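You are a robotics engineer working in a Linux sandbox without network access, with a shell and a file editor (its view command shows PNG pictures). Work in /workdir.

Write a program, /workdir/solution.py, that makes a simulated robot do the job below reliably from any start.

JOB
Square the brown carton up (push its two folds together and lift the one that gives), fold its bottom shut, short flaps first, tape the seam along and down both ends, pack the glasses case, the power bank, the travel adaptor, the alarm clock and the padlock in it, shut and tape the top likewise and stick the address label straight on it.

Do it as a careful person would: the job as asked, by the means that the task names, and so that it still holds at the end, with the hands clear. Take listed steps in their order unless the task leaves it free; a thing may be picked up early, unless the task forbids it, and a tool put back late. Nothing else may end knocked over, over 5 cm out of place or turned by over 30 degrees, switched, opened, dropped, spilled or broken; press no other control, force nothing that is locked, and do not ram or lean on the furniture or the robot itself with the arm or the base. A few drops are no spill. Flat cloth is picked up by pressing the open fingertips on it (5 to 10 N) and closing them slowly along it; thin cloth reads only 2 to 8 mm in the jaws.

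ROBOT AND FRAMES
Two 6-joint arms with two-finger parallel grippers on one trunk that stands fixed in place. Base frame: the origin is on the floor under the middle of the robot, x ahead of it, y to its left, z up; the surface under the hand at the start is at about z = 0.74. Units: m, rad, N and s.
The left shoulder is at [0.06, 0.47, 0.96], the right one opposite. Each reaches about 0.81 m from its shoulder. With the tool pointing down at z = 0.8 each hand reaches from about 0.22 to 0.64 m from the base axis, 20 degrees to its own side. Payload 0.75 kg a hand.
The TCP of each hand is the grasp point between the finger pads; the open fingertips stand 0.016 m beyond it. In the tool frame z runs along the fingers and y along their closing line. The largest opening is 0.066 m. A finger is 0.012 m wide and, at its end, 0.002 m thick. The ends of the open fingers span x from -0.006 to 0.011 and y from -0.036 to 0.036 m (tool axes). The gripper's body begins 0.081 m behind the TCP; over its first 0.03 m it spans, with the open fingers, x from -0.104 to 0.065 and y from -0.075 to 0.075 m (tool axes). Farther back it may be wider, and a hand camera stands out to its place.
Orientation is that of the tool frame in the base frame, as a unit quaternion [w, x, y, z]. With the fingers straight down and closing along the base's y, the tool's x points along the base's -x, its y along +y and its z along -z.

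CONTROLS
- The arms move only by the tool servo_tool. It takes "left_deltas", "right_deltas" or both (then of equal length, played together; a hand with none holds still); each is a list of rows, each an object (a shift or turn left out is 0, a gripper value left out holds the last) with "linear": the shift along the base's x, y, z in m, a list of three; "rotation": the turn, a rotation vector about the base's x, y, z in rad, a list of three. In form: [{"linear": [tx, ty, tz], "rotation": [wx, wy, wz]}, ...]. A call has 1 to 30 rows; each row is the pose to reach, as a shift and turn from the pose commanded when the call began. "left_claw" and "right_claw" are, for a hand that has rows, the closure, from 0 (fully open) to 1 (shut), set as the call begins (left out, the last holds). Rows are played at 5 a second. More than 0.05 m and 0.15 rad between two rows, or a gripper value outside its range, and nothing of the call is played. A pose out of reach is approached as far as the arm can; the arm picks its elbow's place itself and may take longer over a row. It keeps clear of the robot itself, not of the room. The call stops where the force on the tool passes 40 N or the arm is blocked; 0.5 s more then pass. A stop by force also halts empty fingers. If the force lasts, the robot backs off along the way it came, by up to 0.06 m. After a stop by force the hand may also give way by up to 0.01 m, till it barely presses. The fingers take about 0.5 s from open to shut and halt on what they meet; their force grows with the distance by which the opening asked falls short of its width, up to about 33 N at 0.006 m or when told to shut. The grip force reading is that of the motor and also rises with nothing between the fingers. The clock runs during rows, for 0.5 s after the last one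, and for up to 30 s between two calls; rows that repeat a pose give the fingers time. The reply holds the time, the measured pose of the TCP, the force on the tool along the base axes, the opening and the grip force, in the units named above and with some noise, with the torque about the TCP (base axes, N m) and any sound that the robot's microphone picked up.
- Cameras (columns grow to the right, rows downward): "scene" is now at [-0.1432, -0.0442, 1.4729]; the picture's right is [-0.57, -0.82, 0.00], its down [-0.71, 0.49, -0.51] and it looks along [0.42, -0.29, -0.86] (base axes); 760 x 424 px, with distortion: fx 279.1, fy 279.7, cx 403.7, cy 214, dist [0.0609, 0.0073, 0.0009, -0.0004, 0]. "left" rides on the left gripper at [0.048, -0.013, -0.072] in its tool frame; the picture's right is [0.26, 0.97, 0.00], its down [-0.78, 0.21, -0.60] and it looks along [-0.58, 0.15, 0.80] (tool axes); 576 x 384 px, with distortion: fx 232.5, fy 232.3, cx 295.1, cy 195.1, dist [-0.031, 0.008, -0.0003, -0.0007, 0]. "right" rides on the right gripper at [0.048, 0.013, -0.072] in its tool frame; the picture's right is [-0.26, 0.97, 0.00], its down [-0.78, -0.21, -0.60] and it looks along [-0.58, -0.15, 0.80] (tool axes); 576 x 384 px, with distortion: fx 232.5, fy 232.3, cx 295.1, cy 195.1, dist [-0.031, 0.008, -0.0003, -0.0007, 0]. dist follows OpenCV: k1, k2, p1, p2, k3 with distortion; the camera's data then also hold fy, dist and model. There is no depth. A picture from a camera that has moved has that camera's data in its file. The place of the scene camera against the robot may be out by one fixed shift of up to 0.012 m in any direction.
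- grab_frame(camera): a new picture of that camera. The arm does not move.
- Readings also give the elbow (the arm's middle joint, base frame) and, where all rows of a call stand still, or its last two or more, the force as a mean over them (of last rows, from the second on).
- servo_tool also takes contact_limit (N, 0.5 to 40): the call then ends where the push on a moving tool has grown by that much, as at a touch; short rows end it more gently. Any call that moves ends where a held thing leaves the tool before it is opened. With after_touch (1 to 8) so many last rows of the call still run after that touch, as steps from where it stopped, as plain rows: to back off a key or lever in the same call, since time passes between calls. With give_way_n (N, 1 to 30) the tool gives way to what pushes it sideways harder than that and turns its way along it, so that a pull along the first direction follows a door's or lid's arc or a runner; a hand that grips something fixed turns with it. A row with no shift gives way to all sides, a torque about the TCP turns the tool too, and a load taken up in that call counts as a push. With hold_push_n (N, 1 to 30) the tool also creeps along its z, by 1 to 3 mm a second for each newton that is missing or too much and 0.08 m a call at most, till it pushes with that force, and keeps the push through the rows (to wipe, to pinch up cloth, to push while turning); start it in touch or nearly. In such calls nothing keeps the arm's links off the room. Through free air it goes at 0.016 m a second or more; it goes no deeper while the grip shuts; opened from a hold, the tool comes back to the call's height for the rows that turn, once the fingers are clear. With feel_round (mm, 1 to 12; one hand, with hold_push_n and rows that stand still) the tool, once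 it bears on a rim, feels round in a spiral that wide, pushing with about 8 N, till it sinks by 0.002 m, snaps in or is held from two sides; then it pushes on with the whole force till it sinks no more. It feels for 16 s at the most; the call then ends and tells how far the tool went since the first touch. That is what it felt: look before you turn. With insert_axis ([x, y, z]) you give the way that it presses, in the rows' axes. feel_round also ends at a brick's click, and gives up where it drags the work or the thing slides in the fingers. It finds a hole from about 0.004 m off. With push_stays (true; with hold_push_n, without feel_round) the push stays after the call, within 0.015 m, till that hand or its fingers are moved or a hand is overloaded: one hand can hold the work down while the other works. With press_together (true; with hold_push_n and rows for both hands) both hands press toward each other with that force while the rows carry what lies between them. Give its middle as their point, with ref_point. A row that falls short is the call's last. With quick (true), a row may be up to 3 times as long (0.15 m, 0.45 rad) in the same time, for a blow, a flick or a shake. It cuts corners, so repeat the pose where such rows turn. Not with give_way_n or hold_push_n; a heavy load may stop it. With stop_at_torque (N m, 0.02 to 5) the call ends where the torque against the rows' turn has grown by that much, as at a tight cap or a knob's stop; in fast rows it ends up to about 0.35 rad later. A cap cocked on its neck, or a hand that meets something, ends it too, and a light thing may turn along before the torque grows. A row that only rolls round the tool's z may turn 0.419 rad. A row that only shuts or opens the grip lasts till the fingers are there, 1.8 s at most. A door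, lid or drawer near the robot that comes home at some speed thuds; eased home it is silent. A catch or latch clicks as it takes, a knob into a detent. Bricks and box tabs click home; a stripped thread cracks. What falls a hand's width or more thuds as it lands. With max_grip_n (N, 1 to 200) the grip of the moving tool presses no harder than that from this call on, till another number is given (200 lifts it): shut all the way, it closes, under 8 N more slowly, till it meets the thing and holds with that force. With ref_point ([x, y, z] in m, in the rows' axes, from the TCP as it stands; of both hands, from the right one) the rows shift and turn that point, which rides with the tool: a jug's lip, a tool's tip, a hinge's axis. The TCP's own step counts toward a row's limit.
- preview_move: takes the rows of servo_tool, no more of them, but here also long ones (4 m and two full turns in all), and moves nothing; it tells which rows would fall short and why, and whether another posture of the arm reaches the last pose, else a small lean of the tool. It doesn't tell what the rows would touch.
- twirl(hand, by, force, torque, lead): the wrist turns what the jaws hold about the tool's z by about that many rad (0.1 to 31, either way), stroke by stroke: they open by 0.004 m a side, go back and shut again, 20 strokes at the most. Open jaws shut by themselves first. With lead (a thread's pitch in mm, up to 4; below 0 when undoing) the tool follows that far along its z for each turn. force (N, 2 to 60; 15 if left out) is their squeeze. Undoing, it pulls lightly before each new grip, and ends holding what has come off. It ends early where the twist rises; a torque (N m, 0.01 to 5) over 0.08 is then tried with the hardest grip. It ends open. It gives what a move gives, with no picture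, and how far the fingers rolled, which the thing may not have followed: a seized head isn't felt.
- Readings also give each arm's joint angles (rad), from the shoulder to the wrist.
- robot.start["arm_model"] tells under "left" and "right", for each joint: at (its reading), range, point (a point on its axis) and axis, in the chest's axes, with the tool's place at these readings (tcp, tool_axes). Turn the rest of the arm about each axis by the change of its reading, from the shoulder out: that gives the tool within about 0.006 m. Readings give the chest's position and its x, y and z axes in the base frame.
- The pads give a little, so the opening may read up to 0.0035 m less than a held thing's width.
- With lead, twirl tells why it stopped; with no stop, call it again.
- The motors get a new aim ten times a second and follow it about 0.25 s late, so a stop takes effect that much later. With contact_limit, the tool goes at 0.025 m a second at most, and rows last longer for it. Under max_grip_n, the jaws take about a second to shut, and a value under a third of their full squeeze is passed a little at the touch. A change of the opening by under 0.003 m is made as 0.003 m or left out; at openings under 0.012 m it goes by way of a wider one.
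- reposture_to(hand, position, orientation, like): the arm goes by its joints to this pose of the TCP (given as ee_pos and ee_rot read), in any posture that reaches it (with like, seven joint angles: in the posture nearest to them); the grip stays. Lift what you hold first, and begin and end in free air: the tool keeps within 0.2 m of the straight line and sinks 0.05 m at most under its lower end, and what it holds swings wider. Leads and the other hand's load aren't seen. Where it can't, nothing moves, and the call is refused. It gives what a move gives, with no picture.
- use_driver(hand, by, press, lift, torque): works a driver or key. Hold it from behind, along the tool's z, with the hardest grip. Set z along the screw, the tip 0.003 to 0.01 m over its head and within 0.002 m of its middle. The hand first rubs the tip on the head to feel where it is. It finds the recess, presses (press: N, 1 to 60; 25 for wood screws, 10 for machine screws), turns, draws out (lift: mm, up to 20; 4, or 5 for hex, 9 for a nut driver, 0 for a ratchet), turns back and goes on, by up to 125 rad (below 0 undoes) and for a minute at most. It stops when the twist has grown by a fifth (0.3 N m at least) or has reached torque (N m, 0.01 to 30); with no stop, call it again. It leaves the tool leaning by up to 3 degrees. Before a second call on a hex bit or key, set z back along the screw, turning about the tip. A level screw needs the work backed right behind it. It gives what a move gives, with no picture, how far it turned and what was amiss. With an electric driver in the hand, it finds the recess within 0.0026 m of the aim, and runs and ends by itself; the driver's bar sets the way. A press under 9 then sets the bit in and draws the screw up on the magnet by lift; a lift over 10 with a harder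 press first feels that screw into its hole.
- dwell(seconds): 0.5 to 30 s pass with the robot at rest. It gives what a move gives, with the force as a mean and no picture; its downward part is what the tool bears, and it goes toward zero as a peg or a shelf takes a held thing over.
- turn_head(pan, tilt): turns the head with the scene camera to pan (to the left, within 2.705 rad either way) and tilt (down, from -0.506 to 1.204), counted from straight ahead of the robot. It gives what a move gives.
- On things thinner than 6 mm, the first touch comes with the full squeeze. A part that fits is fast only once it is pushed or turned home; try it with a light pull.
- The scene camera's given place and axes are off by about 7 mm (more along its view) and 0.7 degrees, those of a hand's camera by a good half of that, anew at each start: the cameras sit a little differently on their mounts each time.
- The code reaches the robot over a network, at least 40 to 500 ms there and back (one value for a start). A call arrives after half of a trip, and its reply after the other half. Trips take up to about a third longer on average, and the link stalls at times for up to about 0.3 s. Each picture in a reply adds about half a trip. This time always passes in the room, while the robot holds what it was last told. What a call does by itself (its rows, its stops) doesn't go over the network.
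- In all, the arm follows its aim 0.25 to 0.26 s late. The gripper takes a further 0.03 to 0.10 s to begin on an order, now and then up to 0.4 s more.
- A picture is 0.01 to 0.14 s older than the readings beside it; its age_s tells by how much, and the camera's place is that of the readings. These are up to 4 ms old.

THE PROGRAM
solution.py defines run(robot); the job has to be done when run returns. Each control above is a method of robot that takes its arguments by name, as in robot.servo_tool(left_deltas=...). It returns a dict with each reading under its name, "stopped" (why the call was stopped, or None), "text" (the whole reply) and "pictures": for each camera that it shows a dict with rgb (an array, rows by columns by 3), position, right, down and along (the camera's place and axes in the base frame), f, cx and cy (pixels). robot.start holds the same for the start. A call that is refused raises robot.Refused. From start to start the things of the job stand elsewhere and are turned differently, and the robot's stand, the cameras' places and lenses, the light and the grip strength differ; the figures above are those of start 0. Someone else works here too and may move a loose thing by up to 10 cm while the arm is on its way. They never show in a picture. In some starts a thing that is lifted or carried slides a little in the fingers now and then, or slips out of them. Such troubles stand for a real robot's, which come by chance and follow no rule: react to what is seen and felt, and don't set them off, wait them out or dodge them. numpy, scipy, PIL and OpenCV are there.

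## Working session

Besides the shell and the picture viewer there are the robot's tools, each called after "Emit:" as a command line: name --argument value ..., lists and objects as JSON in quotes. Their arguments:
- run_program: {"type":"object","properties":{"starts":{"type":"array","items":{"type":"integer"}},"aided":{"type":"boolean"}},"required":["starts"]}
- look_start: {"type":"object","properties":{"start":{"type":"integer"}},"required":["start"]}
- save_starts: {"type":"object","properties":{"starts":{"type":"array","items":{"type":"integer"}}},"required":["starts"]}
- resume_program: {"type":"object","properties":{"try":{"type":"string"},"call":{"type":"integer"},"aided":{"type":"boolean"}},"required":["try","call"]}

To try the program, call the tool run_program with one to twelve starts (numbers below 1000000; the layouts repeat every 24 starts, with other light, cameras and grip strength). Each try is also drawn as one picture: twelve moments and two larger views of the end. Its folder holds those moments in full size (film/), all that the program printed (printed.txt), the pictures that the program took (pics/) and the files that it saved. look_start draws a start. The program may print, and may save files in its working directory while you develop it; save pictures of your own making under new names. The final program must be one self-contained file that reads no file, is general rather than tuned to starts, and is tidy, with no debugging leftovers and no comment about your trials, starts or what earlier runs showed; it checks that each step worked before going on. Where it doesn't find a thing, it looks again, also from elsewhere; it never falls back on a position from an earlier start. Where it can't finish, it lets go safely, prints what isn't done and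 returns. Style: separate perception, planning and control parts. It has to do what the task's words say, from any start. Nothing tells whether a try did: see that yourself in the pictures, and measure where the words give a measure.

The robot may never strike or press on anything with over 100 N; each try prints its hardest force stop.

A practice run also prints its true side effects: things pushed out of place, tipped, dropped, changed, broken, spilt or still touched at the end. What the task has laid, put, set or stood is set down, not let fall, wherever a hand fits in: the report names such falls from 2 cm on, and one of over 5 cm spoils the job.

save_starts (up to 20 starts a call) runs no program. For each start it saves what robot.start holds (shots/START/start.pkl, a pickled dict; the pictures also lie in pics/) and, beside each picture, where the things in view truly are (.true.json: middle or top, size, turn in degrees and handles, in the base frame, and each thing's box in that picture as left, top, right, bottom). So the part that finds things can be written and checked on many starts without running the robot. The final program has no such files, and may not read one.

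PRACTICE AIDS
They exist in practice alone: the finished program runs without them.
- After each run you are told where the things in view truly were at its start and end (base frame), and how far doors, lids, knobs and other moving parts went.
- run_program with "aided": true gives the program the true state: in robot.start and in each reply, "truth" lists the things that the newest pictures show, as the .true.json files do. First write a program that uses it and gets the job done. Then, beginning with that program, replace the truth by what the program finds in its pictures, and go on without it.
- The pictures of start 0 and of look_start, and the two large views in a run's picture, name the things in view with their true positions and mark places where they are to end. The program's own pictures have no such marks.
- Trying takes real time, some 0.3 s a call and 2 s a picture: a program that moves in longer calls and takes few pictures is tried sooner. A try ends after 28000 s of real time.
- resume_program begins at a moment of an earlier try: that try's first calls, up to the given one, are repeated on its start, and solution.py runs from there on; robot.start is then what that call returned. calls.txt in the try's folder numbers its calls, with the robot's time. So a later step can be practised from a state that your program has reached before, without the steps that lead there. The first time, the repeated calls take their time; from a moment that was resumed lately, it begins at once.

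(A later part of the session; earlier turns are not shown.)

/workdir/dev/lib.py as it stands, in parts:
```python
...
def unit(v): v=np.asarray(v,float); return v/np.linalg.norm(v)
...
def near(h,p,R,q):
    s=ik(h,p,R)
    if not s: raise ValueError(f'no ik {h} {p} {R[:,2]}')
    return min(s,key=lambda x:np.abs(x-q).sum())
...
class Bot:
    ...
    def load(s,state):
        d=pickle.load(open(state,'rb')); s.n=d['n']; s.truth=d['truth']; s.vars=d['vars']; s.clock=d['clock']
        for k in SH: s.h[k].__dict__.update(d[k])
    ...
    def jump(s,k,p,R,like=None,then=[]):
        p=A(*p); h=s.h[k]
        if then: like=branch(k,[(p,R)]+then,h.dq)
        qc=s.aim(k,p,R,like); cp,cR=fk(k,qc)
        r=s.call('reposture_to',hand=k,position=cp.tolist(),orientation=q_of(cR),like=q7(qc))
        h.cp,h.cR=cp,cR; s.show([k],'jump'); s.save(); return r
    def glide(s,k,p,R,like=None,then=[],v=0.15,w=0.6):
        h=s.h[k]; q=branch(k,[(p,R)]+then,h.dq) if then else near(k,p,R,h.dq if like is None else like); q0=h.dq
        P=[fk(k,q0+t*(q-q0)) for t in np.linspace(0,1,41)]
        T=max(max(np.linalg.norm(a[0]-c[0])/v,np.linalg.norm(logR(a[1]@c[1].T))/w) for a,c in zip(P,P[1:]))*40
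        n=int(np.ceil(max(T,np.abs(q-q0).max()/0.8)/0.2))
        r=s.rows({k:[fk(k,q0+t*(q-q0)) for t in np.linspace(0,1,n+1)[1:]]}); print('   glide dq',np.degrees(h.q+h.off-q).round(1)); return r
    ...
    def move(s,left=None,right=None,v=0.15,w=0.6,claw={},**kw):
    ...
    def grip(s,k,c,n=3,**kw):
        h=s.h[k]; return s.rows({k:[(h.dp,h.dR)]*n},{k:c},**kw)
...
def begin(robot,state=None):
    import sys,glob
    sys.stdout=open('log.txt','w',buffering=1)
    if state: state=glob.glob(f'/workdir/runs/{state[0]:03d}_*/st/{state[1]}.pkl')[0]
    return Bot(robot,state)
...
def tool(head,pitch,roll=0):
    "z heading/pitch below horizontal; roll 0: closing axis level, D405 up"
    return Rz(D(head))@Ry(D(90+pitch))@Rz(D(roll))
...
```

```bash
cd /workdir && cat dev/steps.py dev/gun.py
```

```text
from gun import *
def close(b,ztop,pose=None):
    HL,HR=b.h['left'],b.h['right']; S={}
    def look():
        b.see(); c,w=pose(b) if pose else boxpose(b,ztop); Y=Rz(D(w)); S.update(c=c,Y=Y,W=Y[:,0],U=Y[:,1]); print(c,w); return c,Y,Y[:,0],Y[:,1]
    c,Y,W,U=look()
    def flap(sg,a,r,out=0):
        a=D(a); return c+U*sg*0.1267-Z*0.0035+r*(-sg*np.sin(a)*U+np.cos(a)*Z)+(0.0018+out)*(sg*np.cos(a)*U+np.sin(a)*Z)
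    def ns(sg,a): a=D(a); return -(sg*np.cos(a)*U+np.sin(a)*Z)
    def P(sg,a,out=0): return at(flap(sg,a,0.06,out+0.003),Y@tool(-90*sg,np.interp(a,(0,90,125),(35,45,53)),0))
    b.jump('left',*P(1,0,0.04),then=[P(1,122)]); b.jump('right',*P(-1,0,0.04),then=[P(-1,122)])
    b.move(left=P(1,0),right=P(-1,0),v=0.05)
    for a in (8,20,40,60,80,100,122):
        HL.F=ns(1,a)*6; HR.F=ns(-1,a)*6; b.move(left=P(1,a),right=P(-1,a),v=0.05)
    b.wait(5); b.see(); HL.F=HR.F=Z*0
    b.move(left=[P(1,95),P(1,70),P(1,70,0.03)],right=[P(-1,95),P(-1,70),P(-1,70,0.03)],v=0.06)
    b.move(left=(HL.dp+Z*0.03+U*0.11,None),right=(HR.dp+Z*0.08,None),claw={'left':0.4},v=0.08)
    c,Y,W,U=look()
    def FK(h): return at(c-W*0.005+Z*(h-0.0017),Y@tool(0,76,0))
    b.jump('right',*FK(0.11),then=[FK(0)]); b.move(right=FK(0.045),v=0.06); b.pic('right'); HR.F=-Z*5; b.move(right=FK(-0.008),v=0.03); b.pic('right')
    c,Y,W,U=look()
    def lf(sg,a,r,out): a=D(a); return c+W*sg*0.0995+r*(-sg*np.sin(a)*W+np.cos(a)*Z)+(0.0018+out)*(sg*np.cos(a)*W+np.sin(a)*Z)
    def nf(sg,a): a=D(a); return -(sg*np.cos(a)*W+np.sin(a)*Z)
    def FL(sg,a,u=0.10): return at(lf(sg,a,0.08,-0.0017)+U*(u+0.003),rv(-U*sg*D(a))@Y@tool(-90,15,0))
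    def FF(sg,a,t): return nf(sg,a)*6+(sg*np.sin(D(a))*W-np.cos(D(a))*Z)*t*np.cos(D(a))
    def pinch(sg):
        b.jump('left',*FL(sg,0,0.165),then=[FL(sg,0),FL(sg,40),FL(sg,78)]); b.move(left=FL(sg,0,0.15),claw={'left':0.4}); b.move(left=FL(sg,0),v=0.05)
        b.grip('left',1,6,max_grip_n=20)
    pinch(1)
    for a in (10,22,35,48): HL.F=FF(1,a,9); b.move(left=FL(1,a),v=0.03)
    HR.F=Z*0; b.move(right=[(HR.dp+Z*0.05,None),(HR.dp+Z*0.14-W*0.03,None),(HR.dp+Z*0.14-W*0.03-U*0.1,None)],v=0.08); b.see()
    HL.F=FF(1,78,8); b.move(left=[FL(1,64),FL(1,78)],v=0.03); b.wait(4)
    HL.F=nf(1,78)*3; b.grip('left',0.75,3); HL.F=Z*0; b.move(left=[FL(1,60),FL(1,45),FL(1,45,0.165)],v=0.05); c,Y,W,U=look()
    pinch(-1); HL.F=-Z*12; b.grip('left',1,4)
    for a in (10,22,35,55,78): HL.F=FF(-1,a,13); b.move(left=FL(-1,a),v=0.03)
    c,Y,W,U=look()
    def FR(a,out=0): return at(lf(-1,a,0.06,out+0.003)-U*0.02,Y@tool(0,60,0))
    p,R=FR(78,0.05); b.jump('right',p+Z*0.04,R,then=[FR(90)]); b.move(right=[(p,R),FR(78)],v=0.06); HR.F=nf(-1,78)*5; b.grip('right',0,3)
    HL.F=Z*0; b.grip('left',0.75,3); b.move(left=FL(-1,78,0.17),v=0.05)
    HR.F=-Z*15; b.move(right=FR(90),v=0.015); c,Y,W,U=look()
    def HS(a,out=0): return at(lf(1,a,np.interp(a,(40,90),(0.075,0.066)),out+0.003)+U*0.09-W*0.0335,Y@tool(-90,45,0))
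    p,R=HS(37,0.025); b.jump('left',p+U*0.06+Z*0.02,R,then=[HS(90)]); b.move(left=(p,R),claw={'left':0}); b.move(left=HS(37),v=0.04)
    for a in (55,72,90): HL.F=nf(1,a)*6-Z*1.5; b.move(left=HS(a),v=0.04)
    HL.F=-Z*20; b.grip('left',0,6); HR.F=Z*0; b.move(right=(HR.dp+Z*0.1-W*0.05,None),v=0.06); look()
    b.jump('right',A(0.4,-0.55,0.98),DOWN)
def gunpick(b,P,yaw,lean=44):
    HR=b.h['right']; Q=Rz(D(yaw)); G=Gun(A(-0.037,-0.017,-0.007),lean,180); O=np.zeros(3)
    p,R=G.hand(P,Q,O)
    q=min(ik('right',p,R),key=lambda q:abs(q[3]-1.5)+abs(q[5]-1.2)); up=p-R[:,2]*0.03+Z*0.06
    b.jump('right',up+Z*0.05,R,like=near('right',up+Z*0.05,R,q)); b.move(right=(up,R),claw={'right':0}); b.pic('right')
    b.move(right=[(p-R[:,2]*0.03,R),(p,R)],v=0.05); b.grip('right',1,6,max_grip_n=200); b.pic('right')
    HR.load=(0.37,G.R.T@(A(0.03,0,0)-G.g)); b.move(right=(p+Z*0.12,R),v=0.1); b.pic('right'); b.see('scene','gun')
    return G
def tape(b,G,c,w,N=6.5,skip=False):
    HL,HR=b.h['left'],b.h['right']; Y=Rz(D(w)); W,U=Y[:,0],Y[:,1]; RH=G.R.T@(RHO-G.g); HR.Fat=RH; off=np.zeros(3)
    def T(u,z,th): return G.hand(c+off+U*u+Z*z,Qt(Y,th))
    def where(): r=HR.p+HR.R@RH-c; print('      roller u,w,z',(A(r@U,r@W,r[2])*1000).round(0),'tz',round(HR.t@HR.R[:,2],2),HR.open); return r
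    def go(u,z,th,F,v=0.04,L=None):
        HR.F=F
        if L is None: b.move(right=T(u,z,th),v=v,w=0.35,quiet=True)
        else: HL.F=L; b.move(right=T(u,z,th),left=(None,None),v=v,w=0.35,quiet=True)
        print(b.n,end=''); return where()
    if skip=='tools': return T,go
    if not skip:
        b.glide('right',*T(-0.2,-0.03,55),like=D([-24,34,85,77,73,-55])); where(); b.see('scene','gun'); b.pic('right')
        go(-0.152,-0.05,55,Z*0); go(-0.1405,-0.05,55,U*N,0.01); r=go(-0.1405,-0.049,55,U*N,0.002); off+=U*np.clip(r@U+0.1405,-0.008,0.008)
        go(-0.1405,-0.028,53,U*N+Z); go(-0.1405,-0.008,45,U*N+Z); b.see('scene','gun')
        go(-0.140,0.006,32,U*3+Z); go(-0.132,0.013,20,U*2.5); go(-0.12,0.012,8,U*1.5-Z*2.5); go(-0.11,0.012,0,U*1.5-Z*N); r=go(-0.09,0.012,-6,U*1.5-Z*N); off+=Z*np.clip(r[2]-0.012,-0.006,0.006); b.see('scene','gun'); b.pic('left')
        go(-0.04,0.012,-9,U*1.5-Z*N); go(0.02,0.012,-12,U*1.5-Z*N); b.see('scene','gun'); b.pic('left')
        HL.F=Z*0; b.grip('left',0,8)
        p,R=at(c+U*0.108+W*0.078+Z*0.002,Y@tool(-112,28,0))
        b.move(left=[(HL.dp+Z*0.025+U*0.01,None),(p+Z*0.02,R),(p,R)],claw={'left':0.65},v=0.06); HL.F=-Z*24; b.grip('left',0.65,10); b.see('scene','gun'); b.pic('left')
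    go(0.06,0.012,-18,U*1.5-Z*N,0.025); go(0.09,0.012,-26,U*1.5-Z*N,0.025); go(0.117,0.012,-33,U-Z*N,0.02)
    go(0.12,0.012,-45,-Z*2); go(0.136,0.012,-60,Z*0); go(0.143,-0.002,-63,Z*0,0.02,-Z*24+U*2); go(0.141,-0.012,-63,-U*2,0.02,-Z*24+U*4)
    for f in (5,7,9,11,13):
        go(0.1405,-0.012-f*0.0001,-63,-U*f-Z*1.5,0.0004)
        if 'heard: rip' in b.last['text']: break
    b.see('scene','gun')
    for z in (-0.024,-0.036,-0.048,-0.058): go(0.1405,z,-63,-U*(f+2)-Z*1.5,0.02)
    b.see('scene','gun')
    for th in range(-45,-15,7):
        go(0.1405,-0.052,th,-U*3.5,0.06,-Z*24+U*2)
        if 'snap' in b.last['text']: break
    go(0.175,-0.045,th,Z*0,L=-Z*20); b.move(right=[T(0.175,0.06,-35),T(-0.1,0.08,0),T(-0.25,0.08,30)],v=0.12); HL.F=Z*0; b.grip('left',0.65,8)
    b.move(left=[(HL.dp+Z*0.04+U*0.03,None),(c+U*0.23+Z*0.06,Y@tool(-90,25,0))]); b.pic('left'); b.see('scene','gun')
def seam(b,c,w,cam='scene',name='seam'):
    Y=Rz(D(w)); p=b.pic(cam)
    top=planeview(p,c,-Y[:,1],-Y[:,0],(-0.16,0.16),(-0.05,0.05),0.0005,0.02)
    cv2.imwrite(f'my/{b.n:03d}_{name}.png',top)
def gunback(b,G,P,yaw):
    HR=b.h['right']; Q=Rz(D(yaw)); O=np.zeros(3); p,R=G.hand(P,Q,O); HR.Fat=O
    q=min(ik('right',p,R),key=lambda q:abs(q[3]-1.5)+abs(q[5]-1.2))
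    b.glide('right',p+Z*0.1,R,like=near('right',p+Z*0.1,R,q)); b.see('scene','gun')
    b.move(right=[(p+Z*0.015,R)],v=0.08); b.move(right=[(p-Z*0.003,R)],v=0.02); b.see('scene','gun'); HR.load=None
    b.grip('right',0.3,5); b.move(right=[(p-R[:,2]*0.03+Z*0.01,R),(p-R[:,2]*0.03+Z*0.12,R)],v=0.08); b.see('scene','gun')
def flip(b,c,w,push=0.04,F=9):
    HL,HR=b.h['left'],b.h['right']; Y=Rz(D(w)); W,U=Y[:,0],Y[:,1]; c=A(c[0],c[1],0.882)
    def H(sg,ctr,a,gap=0.0): 
        pitch=np.interp(a,(110,180),(0,16))
        return at(ctr+U*sg*(0.1285+gap),rv(-U*D(a-180))@Y@tool(-90*sg,pitch,0))
    c1=c+U*push
    seq=[(0,0.895),(20,0.925),(45,0.935),(70,0.93),(100,0.90),(130,0.885),(155,0.865),(180,0.83),(180,0.805),(180,0.793)]
    path=lambda sg:[H(sg,A(c1[0],c1[1],z),a) for a,z in seq]
    b.jump('left',*H(1,c1,0,0.03),then=path(1)); b.jump('right',*H(-1,c,0,0.035),then=path(-1))
    b.move(left=H(1,c1,0,0.012),right=H(-1,c,0,0.03),claw={'left':0,'right':0}); b.pic('right'); b.move(right=H(-1,c1,0),v=0.03); b.move(left=H(1,c1,0),v=0.03)
    HL.F=-U*F; HR.F=U*F; b.move(left=(None,None),right=(None,None)); b.rows({k:[(b.h[k].dp,b.h[k].dR)]*4 for k in SH}); b.see()
    for i,(l,r) in enumerate(zip(path(1),path(-1))):
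        b.move(left=l,right=r,v=0.06,w=0.5)
        if i%2: b.see()
    HL.F=HR.F=Z*0; b.rows({k:[(b.h[k].dp,b.h[k].dR)]*4 for k in SH})
    b.move(left=(HL.dp+U*0.04+Z*0.02,None),right=(HR.dp-U*0.04+Z*0.02,None)); b.see()
from lib import *
RHO=A(0.143,-0.048,0)
class Gun:
    def __init__(s,g=A(-0.05,-0.017,-0.007),lean=10,roll=0): s.g=g; s.R=tool(0,90-lean,roll)
    def hand(s,pt,Q,ref=RHO): return (pt+Q@(s.g-ref),Q@s.R)
def Qt(Y,th):
    W,U=Y[:,0],Y[:,1]; x=np.sin(D(th))*U-np.cos(D(th))*Z; return np.column_stack([x,np.cross(-W,x),-W])
def drawgun(pic,p,R,G):
    im=np.ascontiguousarray(pic['rgb'][:,:,::-1]); Q=R@G.R.T; P=p-Q@G.g; t=np.linspace(0,2*np.pi,60)
    def poly(L,c): cv2.polylines(im,[np.int32(project(pic,P+np.array(L)@Q.T)*16)],True,c,1,cv2.LINE_AA,4)
    for c,r in(((0.040,0.011),0.053),((0.143,-0.048),0.012)):
        poly([(c[0]+r*np.cos(a),c[1]+r*np.sin(a),0.026) for a in t],(0,255,0))
    return im
```

```bash
cd /workdir && python3 - <<'E'
import pickle
d=pickle.load(open('runs/083_start14/st/318.pkl','rb'))
for n,t in d['truth'].items(): print(n,{k:v for k,v in t.items() if k not in('name','box')})
for k in('left','right'): print(k,d[k]['p'],d[k]['R'][:,2],d[k]['q'],d[k]['open'])
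E
ls runs/083_start14/my | tail -5; cat dev/dry; cat dev/log; cat dev/res; cat dev/view.py
```

```text
brown carton {'centre': [0.514, -0.183, 0.79], 'size': [0.25, 0.096, 0.004], 'yaw': -76.0, 'tilt': 90, 'foot_top_z': [0.742, 0.838], 'n': 318}
glasses case {'centre': [0.437, 0.213, 0.757], 'size': [0.14, 0.052, 0.034], 'yaw': -2.0, 'tilt': 0, 'foot_top_z': [0.74, 0.774], 'n': 318}
brown carton inside {'top': [0.413, -0.213, 0.806], 'size': [0.238, 0.183], 'yaw': -76.0, 'n': 311}
power bank {'centre': [0.432, 0.134, 0.751], 'size': [0.092, 0.048, 0.022], 'yaw': 4.0, 'tilt': 0, 'foot_top_z': [0.74, 0.762], 'n': 318}
travel adaptor {'centre': [0.545, 0.079, 0.759], 'size': [0.048, 0.048, 0.038], 'yaw': -137.0, 'tilt': 0, 'foot_top_z': [0.74, 0.778], 'n': 318}
alarm clock {'centre': [0.5, 0.343, 0.752], 'size': [0.056, 0.054, 0.025], 'yaw': -95.0, 'tilt': 0, 'foot_top_z': [0.74, 0.765], 'n': 318}
padlock {'centre': [0.41, 0.307, 0.749], 'size': [0.038, 0.064, 0.018], 'yaw': -45.0, 'tilt': 0, 'foot_top_z': [0.74, 0.758], 'n': 318}
address label {'centre': [0.63, 0.168, 0.815], 'size': [0.092, 0.13, 0.0], 'yaw': -90.0, 'tilt': 0, 'foot_top_z': [0.815, 0.816], 'n': 318}
brown carton left bottom flap {'centre': [0.398, -0.133, 0.745], 'handles': [[0.378, -0.181, 0.745]], 'moves': 'turns', 'axis': [-0.97, -0.25, 0.0], 'pivot': [0.386, -0.085, 0.746], 'now': 89.8, 'shut_open': [90.0, 0.0], 'n': 318}
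brown carton front bottom flap {'centre': [0.466, -0.196, 0.742], 'handles': [[0.416, -0.167, 0.742]], 'moves': 'turns', 'axis': [-0.25, 0.97, 0.0], 'pivot': [0.514, -0.183, 0.742], 'now': 90.0, 'shut_open': [90.0, 0.0], 'n': 318}
label feeder {'centre': [0.648, 0.168, 0.777], 'size': [0.12, 0.118, 0.075], 'yaw': -90.0, 'tilt': 0, 'foot_top_z': [0.74, 0.815], 'n': 245}
brown carton left wall {'centre': [0.386, -0.085, 0.79], 'moves': 'turns', 'axis': [0.0, 0.0, -1.0], 'pivot': [0.292, -0.111, 0.79], 'now': 89.9, 'shut_open': [90.0, 0.0], 'n': 318}
brown carton back bottom flap {'centre': [0.373, -0.22, 0.746], 'handles': [[0.422, -0.249, 0.749]], 'moves': 'turns', 'axis': [0.25, -0.97, 0.0], 'pivot': [0.325, -0.232, 0.742], 'now': 90.0, 'shut_open': [90.0, 0.0], 'n': 316}
brown carton right bottom flap {'centre': [0.437, -0.283, 0.745], 'handles': [[0.457, -0.236, 0.745]], 'moves': 'turns', 'axis': [0.97, 0.25, 0.0], 'pivot': [0.449, -0.331, 0.746], 'now': 89.8, 'shut_open': [90.0, 0.0], 'n': 318}
brown carton left top flap {'centre': [0.386, -0.085, 0.884], 'handles': [[0.386, -0.085, 0.925]], 'moves': 'turns', 'axis': [0.97, 0.25, 0.0], 'pivot': [0.386, -0.085, 0.834], 'now': 0.0, 'shut_open': [90.0, 0.0], 'n': 318}
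brown carton front top flap {'centre': [0.513, -0.184, 0.887], 'handles': [[0.513, -0.184, 0.928]], 'moves': 'turns', 'axis': [0.25, -0.97, 0.0], 'pivot': [0.514, -0.183, 0.838], 'now': 0.2, 'shut_open': [90.0, 0.0], 'n': 318}
brown carton back wall {'centre': [0.386, -0.211, 0.996], 'moves': 'turns', 'axis': [-0.8, -0.32, -0.5], 'pivot': [0.428, -0.329, 1.003], 'now': 90.1, 'shut_open': [90.0, 0.0], 'n': 309}
brown carton back top flap {'centre': [0.55, -0.214, 0.789], 'handles': [[0.549, -0.215, 0.748]], 'moves': 'turns', 'axis': [-0.44, 0.9, 0.0], 'pivot': [0.55, -0.214, 0.838], 'now': 0.5, 'shut_open': [90.0, 0.0], 'n': 292}
red tape gun {'centre': [0.524, -0.472, 0.769], 'size': [0.307, 0.125, 0.058], 'yaw': 8.0, 'tilt': 0, 'foot_top_z': [0.74, 0.798], 'handles': [[0.434, -0.503, 0.769]], 'n': 318}
brown carton right wall {'centre': [0.449, -0.331, 0.79], 'moves': 'turns', 'axis': [0.0, 0.0, -1.0], 'pivot': [0.543, -0.305, 0.79], 'now': 89.9, 'shut_open': [90.0, 0.0], 'n': 318}
brown carton right top flap {'centre': [0.449, -0.331, 0.884], 'handles': [[0.449, -0.331, 0.925]], 'moves': 'turns', 'axis': [-0.97, -0.25, 0.0], 'pivot': [0.449, -0.331, 0.834], 'now': 0.2, 'shut_open': [90.0, 0.0], 'n': 318}
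left [ 0.39082224 -0.02245508  0.82053428] [ 0.24689778 -0.9290147  -0.27563231] [ 0.831  0.791  1.791  2.487  0.799 -2.754] 0.066
right [ 0.48608737 -0.37531899  0.82261703] [-0.24502723  0.9295354  -0.27554599] [-0.166  0.927  1.445  0.977  1.67  -2.461] 0.066
312_scene.png
315_scene.pkl
315_scene.png
318_scene.pkl
318_scene.png
#!/usr/bin/env python3
import sys,os,pickle,runpy,io; sys.path.insert(0,'/workdir/dev')
import lib; from lib import *
os.makedirs('/workdir/tmp/dry',exist_ok=True); os.chdir('/workdir/tmp/dry')
class R:
    class Refused(Exception): pass
    start=pickle.load(open('/workdir/shots/14/start.pkl','rb'))
def call(s,name,**kw):
    s.n+=1
    for k,h in s.h.items():
        if hasattr(h,'dq'): h.p,h.R,h.q=h.dp,h.dR,h.dq-h.off
        if k+'_deltas' in kw:
            p=np.zeros(3);Q=np.eye(3)
            for d in kw[k+'_deltas']:
                p2=A(*d['linear']);Q2=rv(d['rotation'])
                if np.linalg.norm(p2-p)>0.05 or np.linalg.norm(logR(Q2@Q.T))>0.15: sys.stderr.write(f'step too big call {s.n} {k}\n')
                p,Q=p2,Q2
    s.last={'stopped':None,'text':'','pictures':R.start['pictures']}; return s.last
Bot.see=lambda s,*a:(call(s,"x"),s.truth.__setitem__("brown carton",eval(os.environ.get("BOX","dict(centre=[0.373,-0.157,0.886],yaw=-54)"))))
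Bot.call=call; Bot.save=lambda s:None; Bot.pic=lambda s,c,t=None:call(s,'x')['pictures'][c]
oa=Bot.aim
def aim(s,k,p,R_,q=None):
    q0=s.h[k].dq; r=oa(s,k,p,R_,q)
    if np.abs(r-q0).max()>0.6 and sys._getframe(1).f_code.co_name!='jump': sys.stderr.write(f'joint jump call {s.n} {k} {q0.round(2)} {r.round(2)}\n')
    if np.any(r<LO+0.01) or np.any(r>HI-0.01): sys.stderr.write(f'limit call {s.n} {k} {r.round(2)}\n')
    return r
Bot.aim=aim
runpy.run_path('/workdir/solution.py')['run'](R()); sys.stderr.write('dry ok\n')
#!/bin/bash
d=$(ls -dt /workdir/runs/*/ | head -1); echo $d; cat $d/log.txt | sed 's/  */ /g' | sed -E 's/ (back|front|left|right)[BT]=-?0(\.[0-4])? / /g; s/ (back|front|left|right)[BT]=-?0(\.[0-4])? / /g; s/ rows / /; s/\[ /[/g; s/ \]/]/g' | grep -E "${2:-.}" | tail -${1:-100}; cat $d/printed.txt | tail -8
#!/bin/bash
cd /workdir; dev/log ${1:-60}; python3 dev/view.py last ${2:-2} ${3:-1.0} ${@:4}
import sys,glob,os,cv2
sys.path.insert(0,'/workdir/tmp'); from mont import *
# view.py run [cols] [scale] [filter...]
def last(): return sorted(glob.glob('/workdir/runs/*'),key=os.path.getmtime)[-1]
run=sys.argv[1]; run=last() if run=='last' else glob.glob(f'/workdir/runs/{run}*')[0]
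cols=int(sys.argv[2]); sc=float(sys.argv[3]); flt=sys.argv[4:]
crop=None
if flt and flt[0].startswith('c:'): crop=list(map(int,flt[0][2:].split(','))); flt=flt[1:]
ims=[]
for f in sorted(glob.glob(run+'/my/*.png')):
    b=os.path.basename(f)
    if flt and not any(x in b for x in flt): continue
    i=cv2.imread(f)
    if 'scene' in b:
        if crop: i=i[crop[1]:crop[3],crop[0]:crop[2]]; i=cv2.resize(i,None,fx=576/i.shape[1],fy=576/i.shape[1],interpolation=cv2.INTER_CUBIC)
    else: i=cv2.rotate(i,cv2.ROTATE_180)
    i=i.copy(); cv2.putText(i,b[:-4],(4,16),0,0.55,(0,0,255),2); ims.append(i)
cv2.imwrite('/workdir/tmp/v.png',montage(ims,cols,sc)); print(run,len(ims))
```

View /workdir/runs/083_start14/my/318_scene.png

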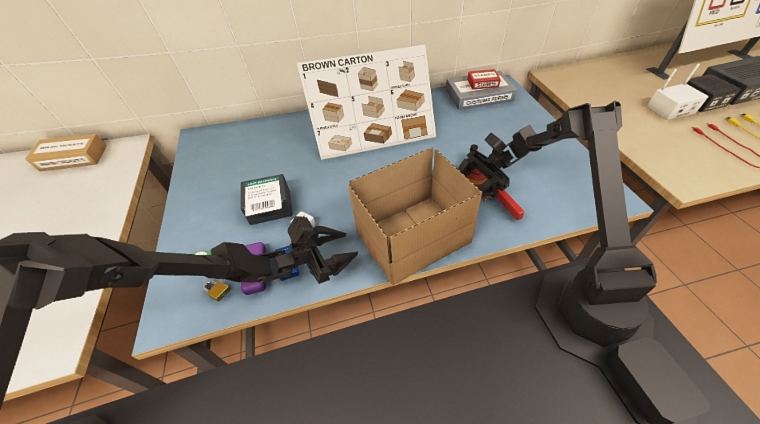

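```bash
cd /workdir
cat > dev/pack.py <<'E'
from steps import *
ITEM={'glasses case':(0.14,0.052,0.034,0),'power bank':(0.092,0.048,0.022,0),'travel adaptor':(0.048,0.048,0.038,0),'alarm clock':(0.056,0.054,0.025,0),'padlock':(0.064,0.038,0.018,90)}
def vert(yaw): return tool(yaw,90,0)
def pick(b,k,name,prefer=None,then=None):
    t=b.truth[name]; yaw=t['yaw']+ITEM[name][3]; h=b.h[k]
    def pose(t,yaw):
        c=A(*t['centre']); 
        if name=='padlock': c=c-Rz(D(t['yaw']+90))[:,0]*0.013
        c[2]=0.761; R=vert(yaw); return c-R[:,0]*0.0037,R
    opts=[]
    for y in (yaw,yaw+180)+((yaw+90,yaw-90) if 'adaptor' in name else ()):
        p,R=pose(t,y)
        for q in ik(k,p,R):
            if q[4]>0: opts.append((abs(q[5]) if prefer is None else abs((y-prefer+180)%360-180),y,q))
    _,yaw,q=min(opts,key=lambda x:x[0]); p,R=pose(t,yaw)
    b.jump(k,p+Z*0.1,R,like=near(k,p+Z*0.1,R,q)); b.move(**{k:(p+Z*0.05,R)},claw={k:0},quiet=True); b.see(k,name); p,R=pose(b.truth[name],yaw)
    b.move(**{k:[(p+Z*0.04,R),(p,R)]},v=0.05); b.grip(k,1,6,max_grip_n=200); b.move(**{k:(p+Z*0.05,R)},v=0.08); b.see(k,name)
    return yaw
def put(b,k,xy,yaw):
    R=vert(yaw); p=A(*xy,0.761)-R[:,0]*0.0037
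    b.glide(k,p+Z*0.04,R); b.move(**{k:(p,R)},v=0.05); b.grip(k,0,4,quiet=True); b.move(**{k:(p+Z*0.07,R)},v=0.1,quiet=True)
def upright(b):
    l,r=b.truth['brown carton left wall'],b.truth['brown carton right wall']; c=(A(*l['centre'])+A(*r['centre']))/2; u=A(*l['centre'])-A(*r['centre'])
    return c,np.degrees(np.arctan2(u[1],u[0]))-90
def stow(b,name,lane,u,side,tilt):
    "side=+1: D405 toward -U"
    b.see('scene',name); c,w=upright(b); Y=Rz(D(w)); W,U=Y[:,0],Y[:,1]; h=b.h['right']; c[2]=0.7475
    R0=vert(w-90*side); R=rv(-U*D(15*lane))@rv(W*D(tilt*side))@R0
    z=0.021+0.0065+ITEM[name][0]/2*np.sin(D(tilt))*0.5
    uin=side*(0.02+0.09*np.sin(D(tilt)))
    ent=c+W*lane*0.024+U*uin; p=c+W*lane*0.046+U*u+Z*z-R[:,0]*0.0037
    b.move(right=(A(*h.dp[:2],0.99),None),quiet=True); b.glide('right',ent+Z*0.245,R); b.see('right')
    b.move(right=[(ent+Z*0.075,R)],v=0.1); b.move(right=[(p+Z*0.04,R),(p,R)],v=0.05); b.see('scene',name); b.grip('right',0,5,quiet=True)
    b.move(right=[(p-R[:,2]*0.035,R),(ent+Z*0.08,R),(ent+Z*0.225,R)],v=0.1); b.see('right',name)
E
cat > solution.py <<'E'
import sys; sys.path.insert(0,'/workdir/dev')
from pack import *
def run(robot):
    b=begin(robot,(83,318)); HL,HR=b.h['left'],b.h['right']
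    b.move(left=(HL.dp+A(0,0.04,0.12),None),right=(HR.dp+A(0,-0.03,0.2),None))
    b.jump('right',A(0.4,-0.45,1.05),DOWN)
    spot=(0.355,0.025)
    for name,lane,u,side,tilt in (('power bank',1,-0.07,-1,8),('travel adaptor',1,0.008,1,0),('padlock',1,0.072,1,10),('glasses case',-1,-0.042,-1,0),('alarm clock',-1,0.07,1,10)):
        y=pick(b,'left',name,prefer=None); put(b,'left',spot,0 if abs((y+180)%360-180)<90 else 180) ; b.move(left=(A(0.35,0.3,0.92),None),quiet=True)
        pick(b,'right',name,prefer=0 if side>0 else 180); stow(b,name,lane,u,side,tilt)
    b.jump('right',A(0.4,-0.45,1.05),DOWN); b.see('scene',*ITEM)
E
BOX='dict(centre=[0.514,-0.183,0.79],yaw=-76)' dev/dry
```

```text
Traceback (most recent call last):
  File "/workdir/dev/dry", line 28, in <module>
    runpy.run_path('/workdir/solution.py')['run'](R()); sys.stderr.write('dry ok\n')
    ~~~~~~~~~~~~~~~~~~~~~~~~~~~~~~~~~~~~~~~~~~~~~^^^^^
  File "/workdir/solution.py", line 10, in run
    pick(b,'right',name,prefer=0 if side>0 else 180); stow(b,name,lane,u,side,tilt)
    ~~~~^^^^^^^^^^^^^^^^^^^^^^^^^^^^^^^^^^^^^^^^^^^^
  File "/workdir/dev/pack.py", line 15, in pick
    _,yaw,q=min(opts,key=lambda x:x[0]); p,R=pose(t,yaw)
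            ~~~^^^^^^^^^^^^^^^^^^^^^^^^
ValueError: min() iterable argument is empty
```

```bash
cd /workdir && python3 - <<'E'
s=open('dev/pack.py').read()
s=s.replace("def put(b,k,xy,yaw):\n","def put(b,k,xy,yaw,name,dy):\n    b.truth[name]=dict(b.truth[name],centre=[*xy,0.76],yaw=b.truth[name]['yaw']+dy)\n")
open('dev/pack.py','w').write(s)
s=open('solution.py').read()
s=s.replace("put(b,'left',spot,0 if abs((y+180)%360-180)<90 else 180) ;","y2=0 if abs((y+180)%360-180)<90 else 180; put(b,'left',spot,y2,name,y2-y) ;")
s=s.replace("spot=(0.355,0.025)","spot=(0.35,0.02)")
open('solution.py','w').write(s)
E
dev/dry
```

```text
Traceback (most recent call last):
  File "/workdir/dev/dry", line 28, in <module>
    runpy.run_path('/workdir/solution.py')['run'](R()); sys.stderr.write('dry ok\n')
    ~~~~~~~~~~~~~~~~~~~~~~~~~~~~~~~~~~~~~~~~~~~~~^^^^^
  File "/workdir/solution.py", line 10, in run
    pick(b,'right',name,prefer=0 if side>0 else 180); stow(b,name,lane,u,side,tilt)
                                                      ~~~~^^^^^^^^^^^^^^^^^^^^^^^^^
  File "/workdir/dev/pack.py", line 33, in stow
    b.move(right=(A(*h.dp[:2],0.99),None),quiet=True); b.glide('right',ent+Z*0.245,R); b.see('right')
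    ~~~~~~^^^^^^^^^^^^^^^^^^^^^^^^^^^^^^^^^^^^^^^^^^^
  File "/workdir/dev/lib.py", line 176, in move
    return s.rows(paths,claw,**kw)
           ~~~~~~^^^^^^^^^^^^^^^^^
  File "/workdir/dev/lib.py", line 145, in rows
    h=s.h[k]; v=[fk(k,s.aim(k,A(*p),R)) for p,R in (v+[v[-1]]*(n-len(v)))[i:i+30]]
                      ~~~~~^^^^^^^^^^^
  File "/workdir/dev/dry", line 23, in aim
    q0=s.h[k].dq; r=oa(s,k,p,R_,q)
                    ~~^^^^^^^^^^^^
  File "/workdir/dev/lib.py", line 118, in aim
    h=s.h[k]; q=near(k,p,R,h.dq) if q is None else q
                ~~~~^^^^^^^^^^^^
  File "/workdir/dev/lib.py", line 61, in near
    if not s: raise ValueError(f'no ik {h} {p} {R[:,2]}')
              ^^^^^^^^^^^^^^^^^^^^^^^^^^^^^^^^^^^^^^^^^^^
ValueError: no ik right [0.3463 0.02   0.99  ] [-0.  0. -1.]
```

```bash
cd /workdir && python3 - <<'E'
s=open('dev/pack.py').read()
s=s.replace("b.move(right=(A(*h.dp[:2],0.99),None),quiet=True);","b.move(right=[(A(*h.dp[:2],0.85),None),(A(*h.dp[:2],0.99),rv(np.cross(unit((h.dp-SH['right'])*A(1,1,0)),Z)*D(25))@h.dR)],quiet=True);")
open('dev/pack.py','w').write(s)
E
dev/dry
```

```text
Traceback (most recent call last):
  File "/workdir/dev/dry", line 28, in <module>
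    runpy.run_path('/workdir/solution.py')['run'](R()); sys.stderr.write('dry ok\n')
    ~~~~~~~~~~~~~~~~~~~~~~~~~~~~~~~~~~~~~~~~~~~~~^^^^^
  File "/workdir/solution.py", line 9, in run
    y=pick(b,'left',name,prefer=None); y2=0 if abs((y+180)%360-180)<90 else 180; put(b,'left',spot,y2,name,y2-y) ; b.move(left=(A(0.35,0.3,0.92),None),quiet=True)
  File "/workdir/dev/pack.py", line 15, in pick
    _,yaw,q=min(opts,key=lambda x:x[0]); p,R=pose(t,yaw)
            ~~~^^^^^^^^^^^^^^^^^^^^^^^^
ValueError: min() iterable argument is empty
```

```bash
cd /workdir && python3 - <<'E'
s=open('dev/pack.py').read()
a=s.index('def pick'); e=s.index('def upright')
s=s[:a]+'''def pick(b,k,name,prefer=None):
    t=b.truth[name]; yaw=t['yaw']+ITEM[name][3]; h=b.h[k]
    def pose(t,yaw,pitch):
        c=A(*t['centre']); 
        if name=='padlock': c=c-Rz(D(t['yaw']+90))[:,0]*0.013
        c[2]=0.761; R=tool(yaw,pitch,0); return c-R[:,0]*0.0037,R
    opts=[]
    for y in (yaw,yaw+180)+((yaw+90,yaw-90) if 'adaptor' in name else ()):
      for pitch in (90,75,60,45,105,120):
        p,R=pose(t,y,pitch)
        if np.linalg.norm(p-R[:,2]*LT-SH[k])>0.575: continue
        for q in ik(k,p,R):
            if q[4]>0: opts.append((abs(pitch-90)*20+(abs(q[5]) if prefer is None else abs((y-prefer+180)%360-180)),y,pitch,q))
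    _,yaw,pitch,q=min(opts,key=lambda x:x[0]); p,R=pose(t,yaw,pitch); print(name,k,yaw,pitch)
    b.jump(k,p+Z*0.1,R,like=near(k,p+Z*0.1,R,q)); b.move(**{k:(p+Z*0.05,R)},claw={k:0},quiet=True); b.see(k,name); p,R=pose(b.truth[name],yaw,pitch)
    b.move(**{k:[(p+Z*0.04,R),(p,R)]},v=0.05); b.grip(k,1,6,max_grip_n=200); b.move(**{k:(p+Z*0.05,R)},v=0.08); b.see(k,name)
    return yaw,pitch
def put(b,k,xy,yaw,pitch,name,dy):
    b.truth[name]=dict(b.truth[name],centre=[*xy,0.76],yaw=b.truth[name]['yaw']+dy)
    R=tool(yaw,pitch,0); p=A(*xy,0.761)-R[:,0]*0.0037
    b.glide(k,p+Z*0.04,R); b.move(**{k:(p,R)},v=0.05); b.grip(k,0,4,quiet=True); b.move(**{k:(p+Z*0.07,R)},v=0.1,quiet=True)
'''+s[e:]
open('dev/pack.py','w').write(s)
s=open('solution.py').read()
s=s.replace("y=pick(b,'left'","y,pt=pick(b,'left'").replace("spot,y2,name","spot,y2,pt,name")
open('solution.py','w').write(s)
E
dev/dry
```

```text
dry ok
```

Emit:
resume_program --try "083_start14" --call 318 --aided true

```text
start 14: the program crashed; ended at 582 s after 52 calls; force stops 12, the hardest at 59 N; side effects: none; picture: runs/084_start14/film.png
truly, at the start (base frame, m): brown carton middle [0.497, -0.145, 0.742], turned -90.0 degrees; glasses case middle [0.437, 0.213, 0.757], turned -2.0 degrees; brown carton inside top [0.455, -0.145, 0.841], turned -90.0 degrees; power bank middle [0.427, 0.128, 0.751], turned 3.0 degrees; travel adaptor middle [0.559, 0.03, 0.759], turned -88.0 degrees; alarm clock middle [0.487, 0.043, 0.752], turned -95.0 degrees; padlock middle [0.41, 0.307, 0.749], turned -45.0 degrees; address label middle [0.63, 0.168, 0.815], turned -90.0 degrees; brown carton left bottom flap middle [0.403, -0.117, 0.749], turned to 0.0 degrees (shut 90.0, open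 0.0); brown carton front bottom flap middle [0.399, -0.145, 0.742], turned to 0.0 degrees (shut 90.0, open 0.0); label feeder middle [0.648, 0.168, 0.777], turned -90.0 degrees; brown carton left wall middle [0.497, -0.117, 0.749], turned to 2.0 degrees (shut 90.0, open 0.0); brown carton back bottom flap middle [0.399, -0.34, 0.752], turned to 0.0 degrees (shut 90.0, open 0.0); brown carton right bottom flap middle [0.403, -0.368, 0.745], turned to -0.0 degrees (shut 90.0, open 0.0)
truly, at the end (base frame, m): brown carton middle [0.422, 0.143, 0.9], turned -71.0 degrees; glasses case middle [0.399, 0.303, 0.757], turned 17.0 degrees; power bank middle [0.334, 0.041, 0.751], turned 25.0 degrees; travel adaptor middle [0.332, 0.22, 0.759], turned -142.0 degrees; alarm clock middle [0.499, 0.344, 0.752], turned -95.0 degrees; padlock middle [0.403, 0.351, 0.749], turned -73.0 degrees; address label middle [0.695, 0.249, 0.816], turned -126.0 degrees; brown carton left wall middle [0.476, 0.295, 0.908], turned to 89.9 degrees (shut 90.0, open 0.0); brown carton front bottom flap middle [0.471, 0.155, 0.947], turned to 90.0 degrees (shut 90.0, open 0.0); brown carton left bottom flap middle [0.494, 0.245, 0.949], turned to 89.8 degrees (shut 90.0, open 0.0); brown carton left top flap middle [0.473, 0.297, 0.815], turned to 5.7 degrees (shut 90.0, open 0.0); brown carton front top flap middle [0.391, 0.14, 0.813], turned to -35.7 degrees (shut 90.0, open 0.0); brown carton right bottom flap middle [0.543, 0.098, 0.936], turned to 89.8 degrees (shut 90.0, open 0.0); brown carton back bottom flap middle [0.566, 0.187, 0.945], turned to 89.9 degrees (shut 90.0, open 0.0); brown carton right wall middle [0.557, 0.055, 0.888], turned to 89.9 degrees (shut 90.0, open 0.0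); brown carton back wall middle [0.61, 0.207, 0.896], turned to 90.1 degrees (shut 90.0, open 0.0)
truly, parts that move: brown carton left bottom flap turns from 90 (shut) to 0 (open) degrees: 0 at the start, 0 to 89.9 on the way, 89.8 at the end; brown carton front bottom flap turns from 90 (shut) to 0 (open) degrees: 0 at the start, 0 to 90.1 on the way, 90 at the end; brown carton left wall turns from 90 (shut) to 0 (open) degrees: 2 at the start, 2 to 90 on the way, 89.9 at the end; brown carton back bottom flap turns from 90 (shut) to 0 (open) degrees: 0 at the start, 0 to 90.1 on the way, 89.9 at the end; brown carton right bottom flap turns from 90 (shut) to 0 (open) degrees: -0 at the start, -0 to 89.8 on the way, 89.8 at the end; brown carton back wall turns from 90 (shut) to 0 (open) degrees: 90 at the start, 90 to 90.1 on the way, 90.1 at the end; brown carton left top flap turns from 90 (shut) to 0 (open) degrees: -0 at the start, -0 to 10.1 on the way, 5.7 at the end; brown carton back top flap turns from 90 (shut) to 0 (open) degrees: 0.8 at the start, 0.2 to 1.9 on the way, 0.2 at the end
Traceback (most recent call last):
  File "solution.py", line 10, in run
    pick(b,'right',name,prefer=0 if side>0 else 180); stow(b,name,lane,u,side,tilt)
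                                                      ~~~~^^^^^^^^^^^^^^^^^^^^^^^^^
  File "/workdir/dev/pack.py", line 35, in stow
    b.move(right=[(A(*h.dp[:2],0.85),None),(A(*h.dp[:2],0.99),rv(np.cross(unit((h.dp-SH['right'])*A(1,1,0)),Z)*D(25))@h.dR)],quiet=True); b.glide('right',ent+Z*0.245,R); b.see('right')
                                                                                                                                          ~~~~~~~^^^^^^^^^^^^^^^^^^^^^^^
  File "/workdir/dev/lib.py", line 134, in glide
    h=s.h[k]; q=branch(k,[(p,R)]+then,h.dq) if then else near(k,p,R,h.dq if like is None else like); q0=h.dq
                                                         ~~~~^^^^^^^^^^^^^^^^^^^^^^^^^^^^^^^^^^^^^^
  File "/workdir/dev/lib.py", line 61, in near
    if not s: raise ValueError(f'no ik {h} {p} {R[:,2]}')
              ^^^^^^^^^^^^^^^^^^^^^^^^^^^^^^^^^^^^^^^^^^^
ValueError: no ik right [0.5328 0.2016 0.9925] [ 0.2452  0.0828 -0.9659]
```

```bash
cd /workdir && dev/log 45 | cut -c1-220 | head -48; python3 dev/view.py last 3 0.7 | tail -1
```

```text
/workdir/runs/084_start14/
[329 t=511.1] l p=[0.355 0.02 0.763] err=[0.9 -0. 2.4] rerr=[0. -0.2 -0.] f=[2.7 -2.7 3.] op=0.0474 g=21.0
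power bank right 180.0 90
[333 t=519.8] jump r p=[0.434 -0.058 0.951] err=[88.7 -76.5 89.6] rerr=[4.7 -4.4 -25.2] f=[8.8 12.8 5.3] op=0.0657 g=0.1 STOP stopped (right hand): the force on the tool passed its limit at 49 N (the readings are from af
 >> stopped (right hand): the force on the tool passed its limit at 49 N (the readings are from after the stop); the commanded pose is now the measured one
[334 t=521.3] r p=[0.441 -0.065 0.954] err=[95.8 -82.7 143.1] rerr=[7.8 -6.8 -26.1] f=[-7.6 -10. -3.] op=0.066 g=0.0 STOP stopped in row 2 (right hand): the force on the tool passed its limit at 49 N (the readings are fr
 >> stopped in row 2 (right hand): the force on the tool passed its limit at 49 N (the readings are from after the stop); the commanded pose is now the measured one
 T back=90.1 backB=90 frontB=90 frontT=-13.5 left=89.9 leftB=89.8 leftT=4.8 rightB=89.8 | carton [0.434, -0.15, 0.884] yaw -60.0 tilt 89; bank [0.346, 0.024, 0.751] yaw 6.0 tilt 0
[336 t=524.7] r p=[0.433 -0.037 0.953] err=[90.5 -61.4 192.4] rerr=[10.1 -9.1 -16.6] f=[8.6 11.3 6.1] op=0.0654 g=0.1 STOP stopped in row 11 (right hand): the force on the tool passed its limit at 40 N (the readings are 
 >> stopped in row 11 (right hand): the force on the tool passed its limit at 40 N (the readings are from after the stop); the commanded pose is now the measured one
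[337 t=526.8] r p=[0.434 -0.039 0.955] err=[1.3 -1.1 2.] rerr=[0.1 -0. -0.4] f=[4.6 4.9 -4.5] op=0.0 g=16.6
[338 t=529.4] r p=[0.42 -0.007 0.947] err=[77.2 -31. 135.7] rerr=[11.6 -9.8 -10.8] f=[0.4 3.5 2.9] op=0.0 g=0.1 STOP stopped in row 9 (right hand): the force on the tool passed its limit at 40 N (the readings are from af
 >> stopped in row 9 (right hand): the force on the tool passed its limit at 40 N (the readings are from after the stop); the commanded pose is now the measured one
 T backB=90 frontB=90 frontT=-18.6 left=89.9 leftB=89.8 leftT=5.2 rightB=89.8 | carton [0.43, -0.085, 0.882] yaw -61.0 tilt 89; bank [0.334, 0.041, 0.751] yaw 25.0 tilt 0
 T backB=90 frontB=90 frontT=-18.6 left=89.9 leftB=89.8 leftT=5.2 | carton [0.43, -0.085, 0.882] yaw -61.0 tilt 89; bank [0.334, 0.041, 0.751] yaw 25.0 tilt 0
[341 t=531.9] r p=[0.428 0.003 0.949] err=[8.9 9.6 -41.2] rerr=[-13.7 10.3 -0.5] f=[-8.2 -10.7 -1.2] op=0.0 g=0.1 STOP stopped in row 4 (right hand): the force on the tool passed its limit at 59 N (the readings are from 
 >> stopped in row 4 (right hand): the force on the tool passed its limit at 59 N (the readings are from after the stop); the commanded pose is now the measured one
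[342 t=535.3] r p=[0.478 -0.16 1.001] err=[2.6 1.1 9.] rerr=[-0.5 -1. 0.1] f=[9.9 10.3 0.2] op=0.0 g=0.0
 glide dq [0.2 0.2 -1.9 -1. 1.2 -0.3]
 T back=90.1 backB=90 frontB=90 frontT=-12.8 left=89.9 leftB=89.8 right=89.9 rightB=89.8 rightT=-1.4 | carton [0.44, -0.074, 0.885] yaw -61.0 tilt 89
[344 t=538.4] r p=[0.485 -0.153 0.854] err=[9.5 8.8 31.3] rerr=[2.6 -3. -2.6] f=[1.4 0.6 18.3] op=0.0 g=0.1
[345 t=541.0] r p=[0.503 -0.163 0.85] err=[5.5 32.4 72.] rerr=[4. -4.8 2.9] f=[-2. -3.1 0.3] op=0.0 g=0.2 STOP stopped in row 9 (right hand): the force on the tool passed its limit at 43 N (the readings are from after th
 >> stopped in row 9 (right hand): the force on the tool passed its limit at 43 N (the readings are from after the stop); the commanded pose is now the measured one
 T back=90.1 backB=90 frontB=90 frontT=-18.2 leftB=89.8 right=89.9 rightB=89.8 rightT=1.4 | carton [0.473, -0.075, 0.883] yaw -57.0 tilt 89; bank [0.334, 0.041, 0.751] yaw 25.0 tilt 0
[348 t=546.5] r p=[0.477 -0.157 0.984] err=[1.5 4.7 11.8] rerr=[1. -1.3 0.2] f=[2.3 0.6 -6.] op=0.0657 g=0.0
 T backB=90 frontB=90 frontT=-11.2 left=89.9 leftB=89.8 leftT=5.3 right=89.9 rightB=89.8 | carton [0.498, -0.084, 0.885] yaw -49.0 tilt 90; bank [0.334, 0.041, 0.751] yaw 25.0 tilt 0
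travel adaptor left -62.0 90
[350 t=549.0] jump l p=[0.445 0.097 0.863] err=[0.1 -0.2 2.5] rerr=[0. -0.3 -0.1] f=[-12.1 11.7 -0.3] op=0.066 g=0.0
 T backB=90 backT=1.3 frontB=90 frontT=-12 left=89.9 leftB=89.8 leftT=5.3 rightB=89.8 | carton [0.5, -0.087, 0.885] yaw -49.0 tilt 90; adaptor [0.443, 0.1, 0.759] yaw -152.0 tilt 0
[353 t=552.5] l p=[0.457 0.079 0.829] err=[12. -17.5 68.] rerr=[-4.2 -4.3 1.5] f=[-2.4 1.4 -1.2] op=0.066 g=0.0 STOP stopped in row 6 (left hand): the force on the tool passed its limit at 40 N (the readings are from aft
 >> stopped in row 6 (left hand): the force on the tool passed its limit at 40 N (the readings are from after the stop); the commanded pose is now the measured one
[354 t=554.6] l p=[0.457 0.078 0.833] err=[0.7 -0.8 3.7] rerr=[-0.2 -0.2 -0.2] f=[0.6 -1. -6.9] op=0.0 g=14.9
[355 t=555.8] l p=[0.451 0.087 0.833] err=[6.6 -10.2 22.4] rerr=[-2.8 -2.5 0.] f=[8.9 -10.8 7.8] op=0.0 g=15.2
 T backB=90 frontB=90 frontT=-12.7 left=89.9 leftB=89.8 leftT=5.3 right=89.9 rightB=89.8 | carton [0.501, -0.092, 0.886] yaw -50.0 tilt 89; adaptor [0.443, 0.1, 0.759] yaw -152.0 tilt 0
[357 t=559.1] l p=[0.375 0.017 0.834] err=[20.9 -3.5 33.3] rerr=[-1.7 -4.2 -3.2] f=[1. 4.3 14.1] op=0.0 g=15.1
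 glide dq [-0.7 -2.5 -2. -2.6 0.6 -2.9]
[358 t=561.2] l p=[0.38 0.003 0.83] err=[26. -16.7 69.1] rerr=[-5.1 -6.5 -2.4] f=[-2.4 2.7 -0.2] op=0.0099 g=0.1 STOP stopped in row 4 (left hand): the force on the tool passed its limit at 40 N (the readings are from af
 >> stopped in row 4 (left hand): the force on the tool passed its limit at 40 N (the readings are from after the stop); the commanded pose is now the measured one
travel adaptor right 32.0 45
[362 t=569.1] jump r p=[0.431 0.11 0.878] err=[-4. 4.4 14.3] rerr=[0.6 -0.6 0.5] f=[-13.9 -20.7 10.9] op=0.066 g=1.3
 T back=90.1 backB=89.9 backT=1.9 frontB=90 frontT=-57.4 left=89.9 leftB=89.8 leftT=5.8 | carton [0.453, 0.103, 0.882] yaw -67.0 tilt 89; adaptor [0.351, 0.153, 0.759] yaw -134.0 tilt 0
[365 t=574.4] r p=[0.373 0.165 0.823] err=[19.8 11.1 59.7] rerr=[2.3 -4.6 1.7] f=[-6.2 -22.1 30.7] op=0.066 g=0.6
[366 t=576.8] r p=[0.383 0.162 0.822] err=[29.8 8. 58.9] rerr=[4.6 -3.6 -0.9] f=[-1.1 -7.8 26.8] op=0.0 g=17.2
[367 t=578.5] r p=[0.352 0.156 0.814] err=[-0.8 1.5 0.4] rerr=[-0. -0. 0.4] f=[5.7 19.3 -6.1] op=0.0 g=16.8
 T back=90.1 backB=89.9 frontB=90 frontT=-35.7 left=89.9 leftB=89.8 leftT=5.7 | carton [0.422, 0.143, 0.9] yaw -71.0 tilt 91; adaptor [0.332, 0.22, 0.759] yaw -142.0 tilt 0
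 T backB=89.9 frontB=90 frontT=-35.7 left=89.9 leftB=89.8 leftT=5.7 right=89.9 rightB=89.8 | carton [0.422, 0.143, 0.9] yaw -71.0 tilt 91; adaptor [0.332, 0.22, 0.759] yaw -142.0 tilt 0
                                                                                                                                          ~~~~~~~^^^^^^^^^^^^^^^^^^^^^^^
  File "/workdir/dev/lib.py", line 134, in glide
/workdir/runs/084_start14 13
```

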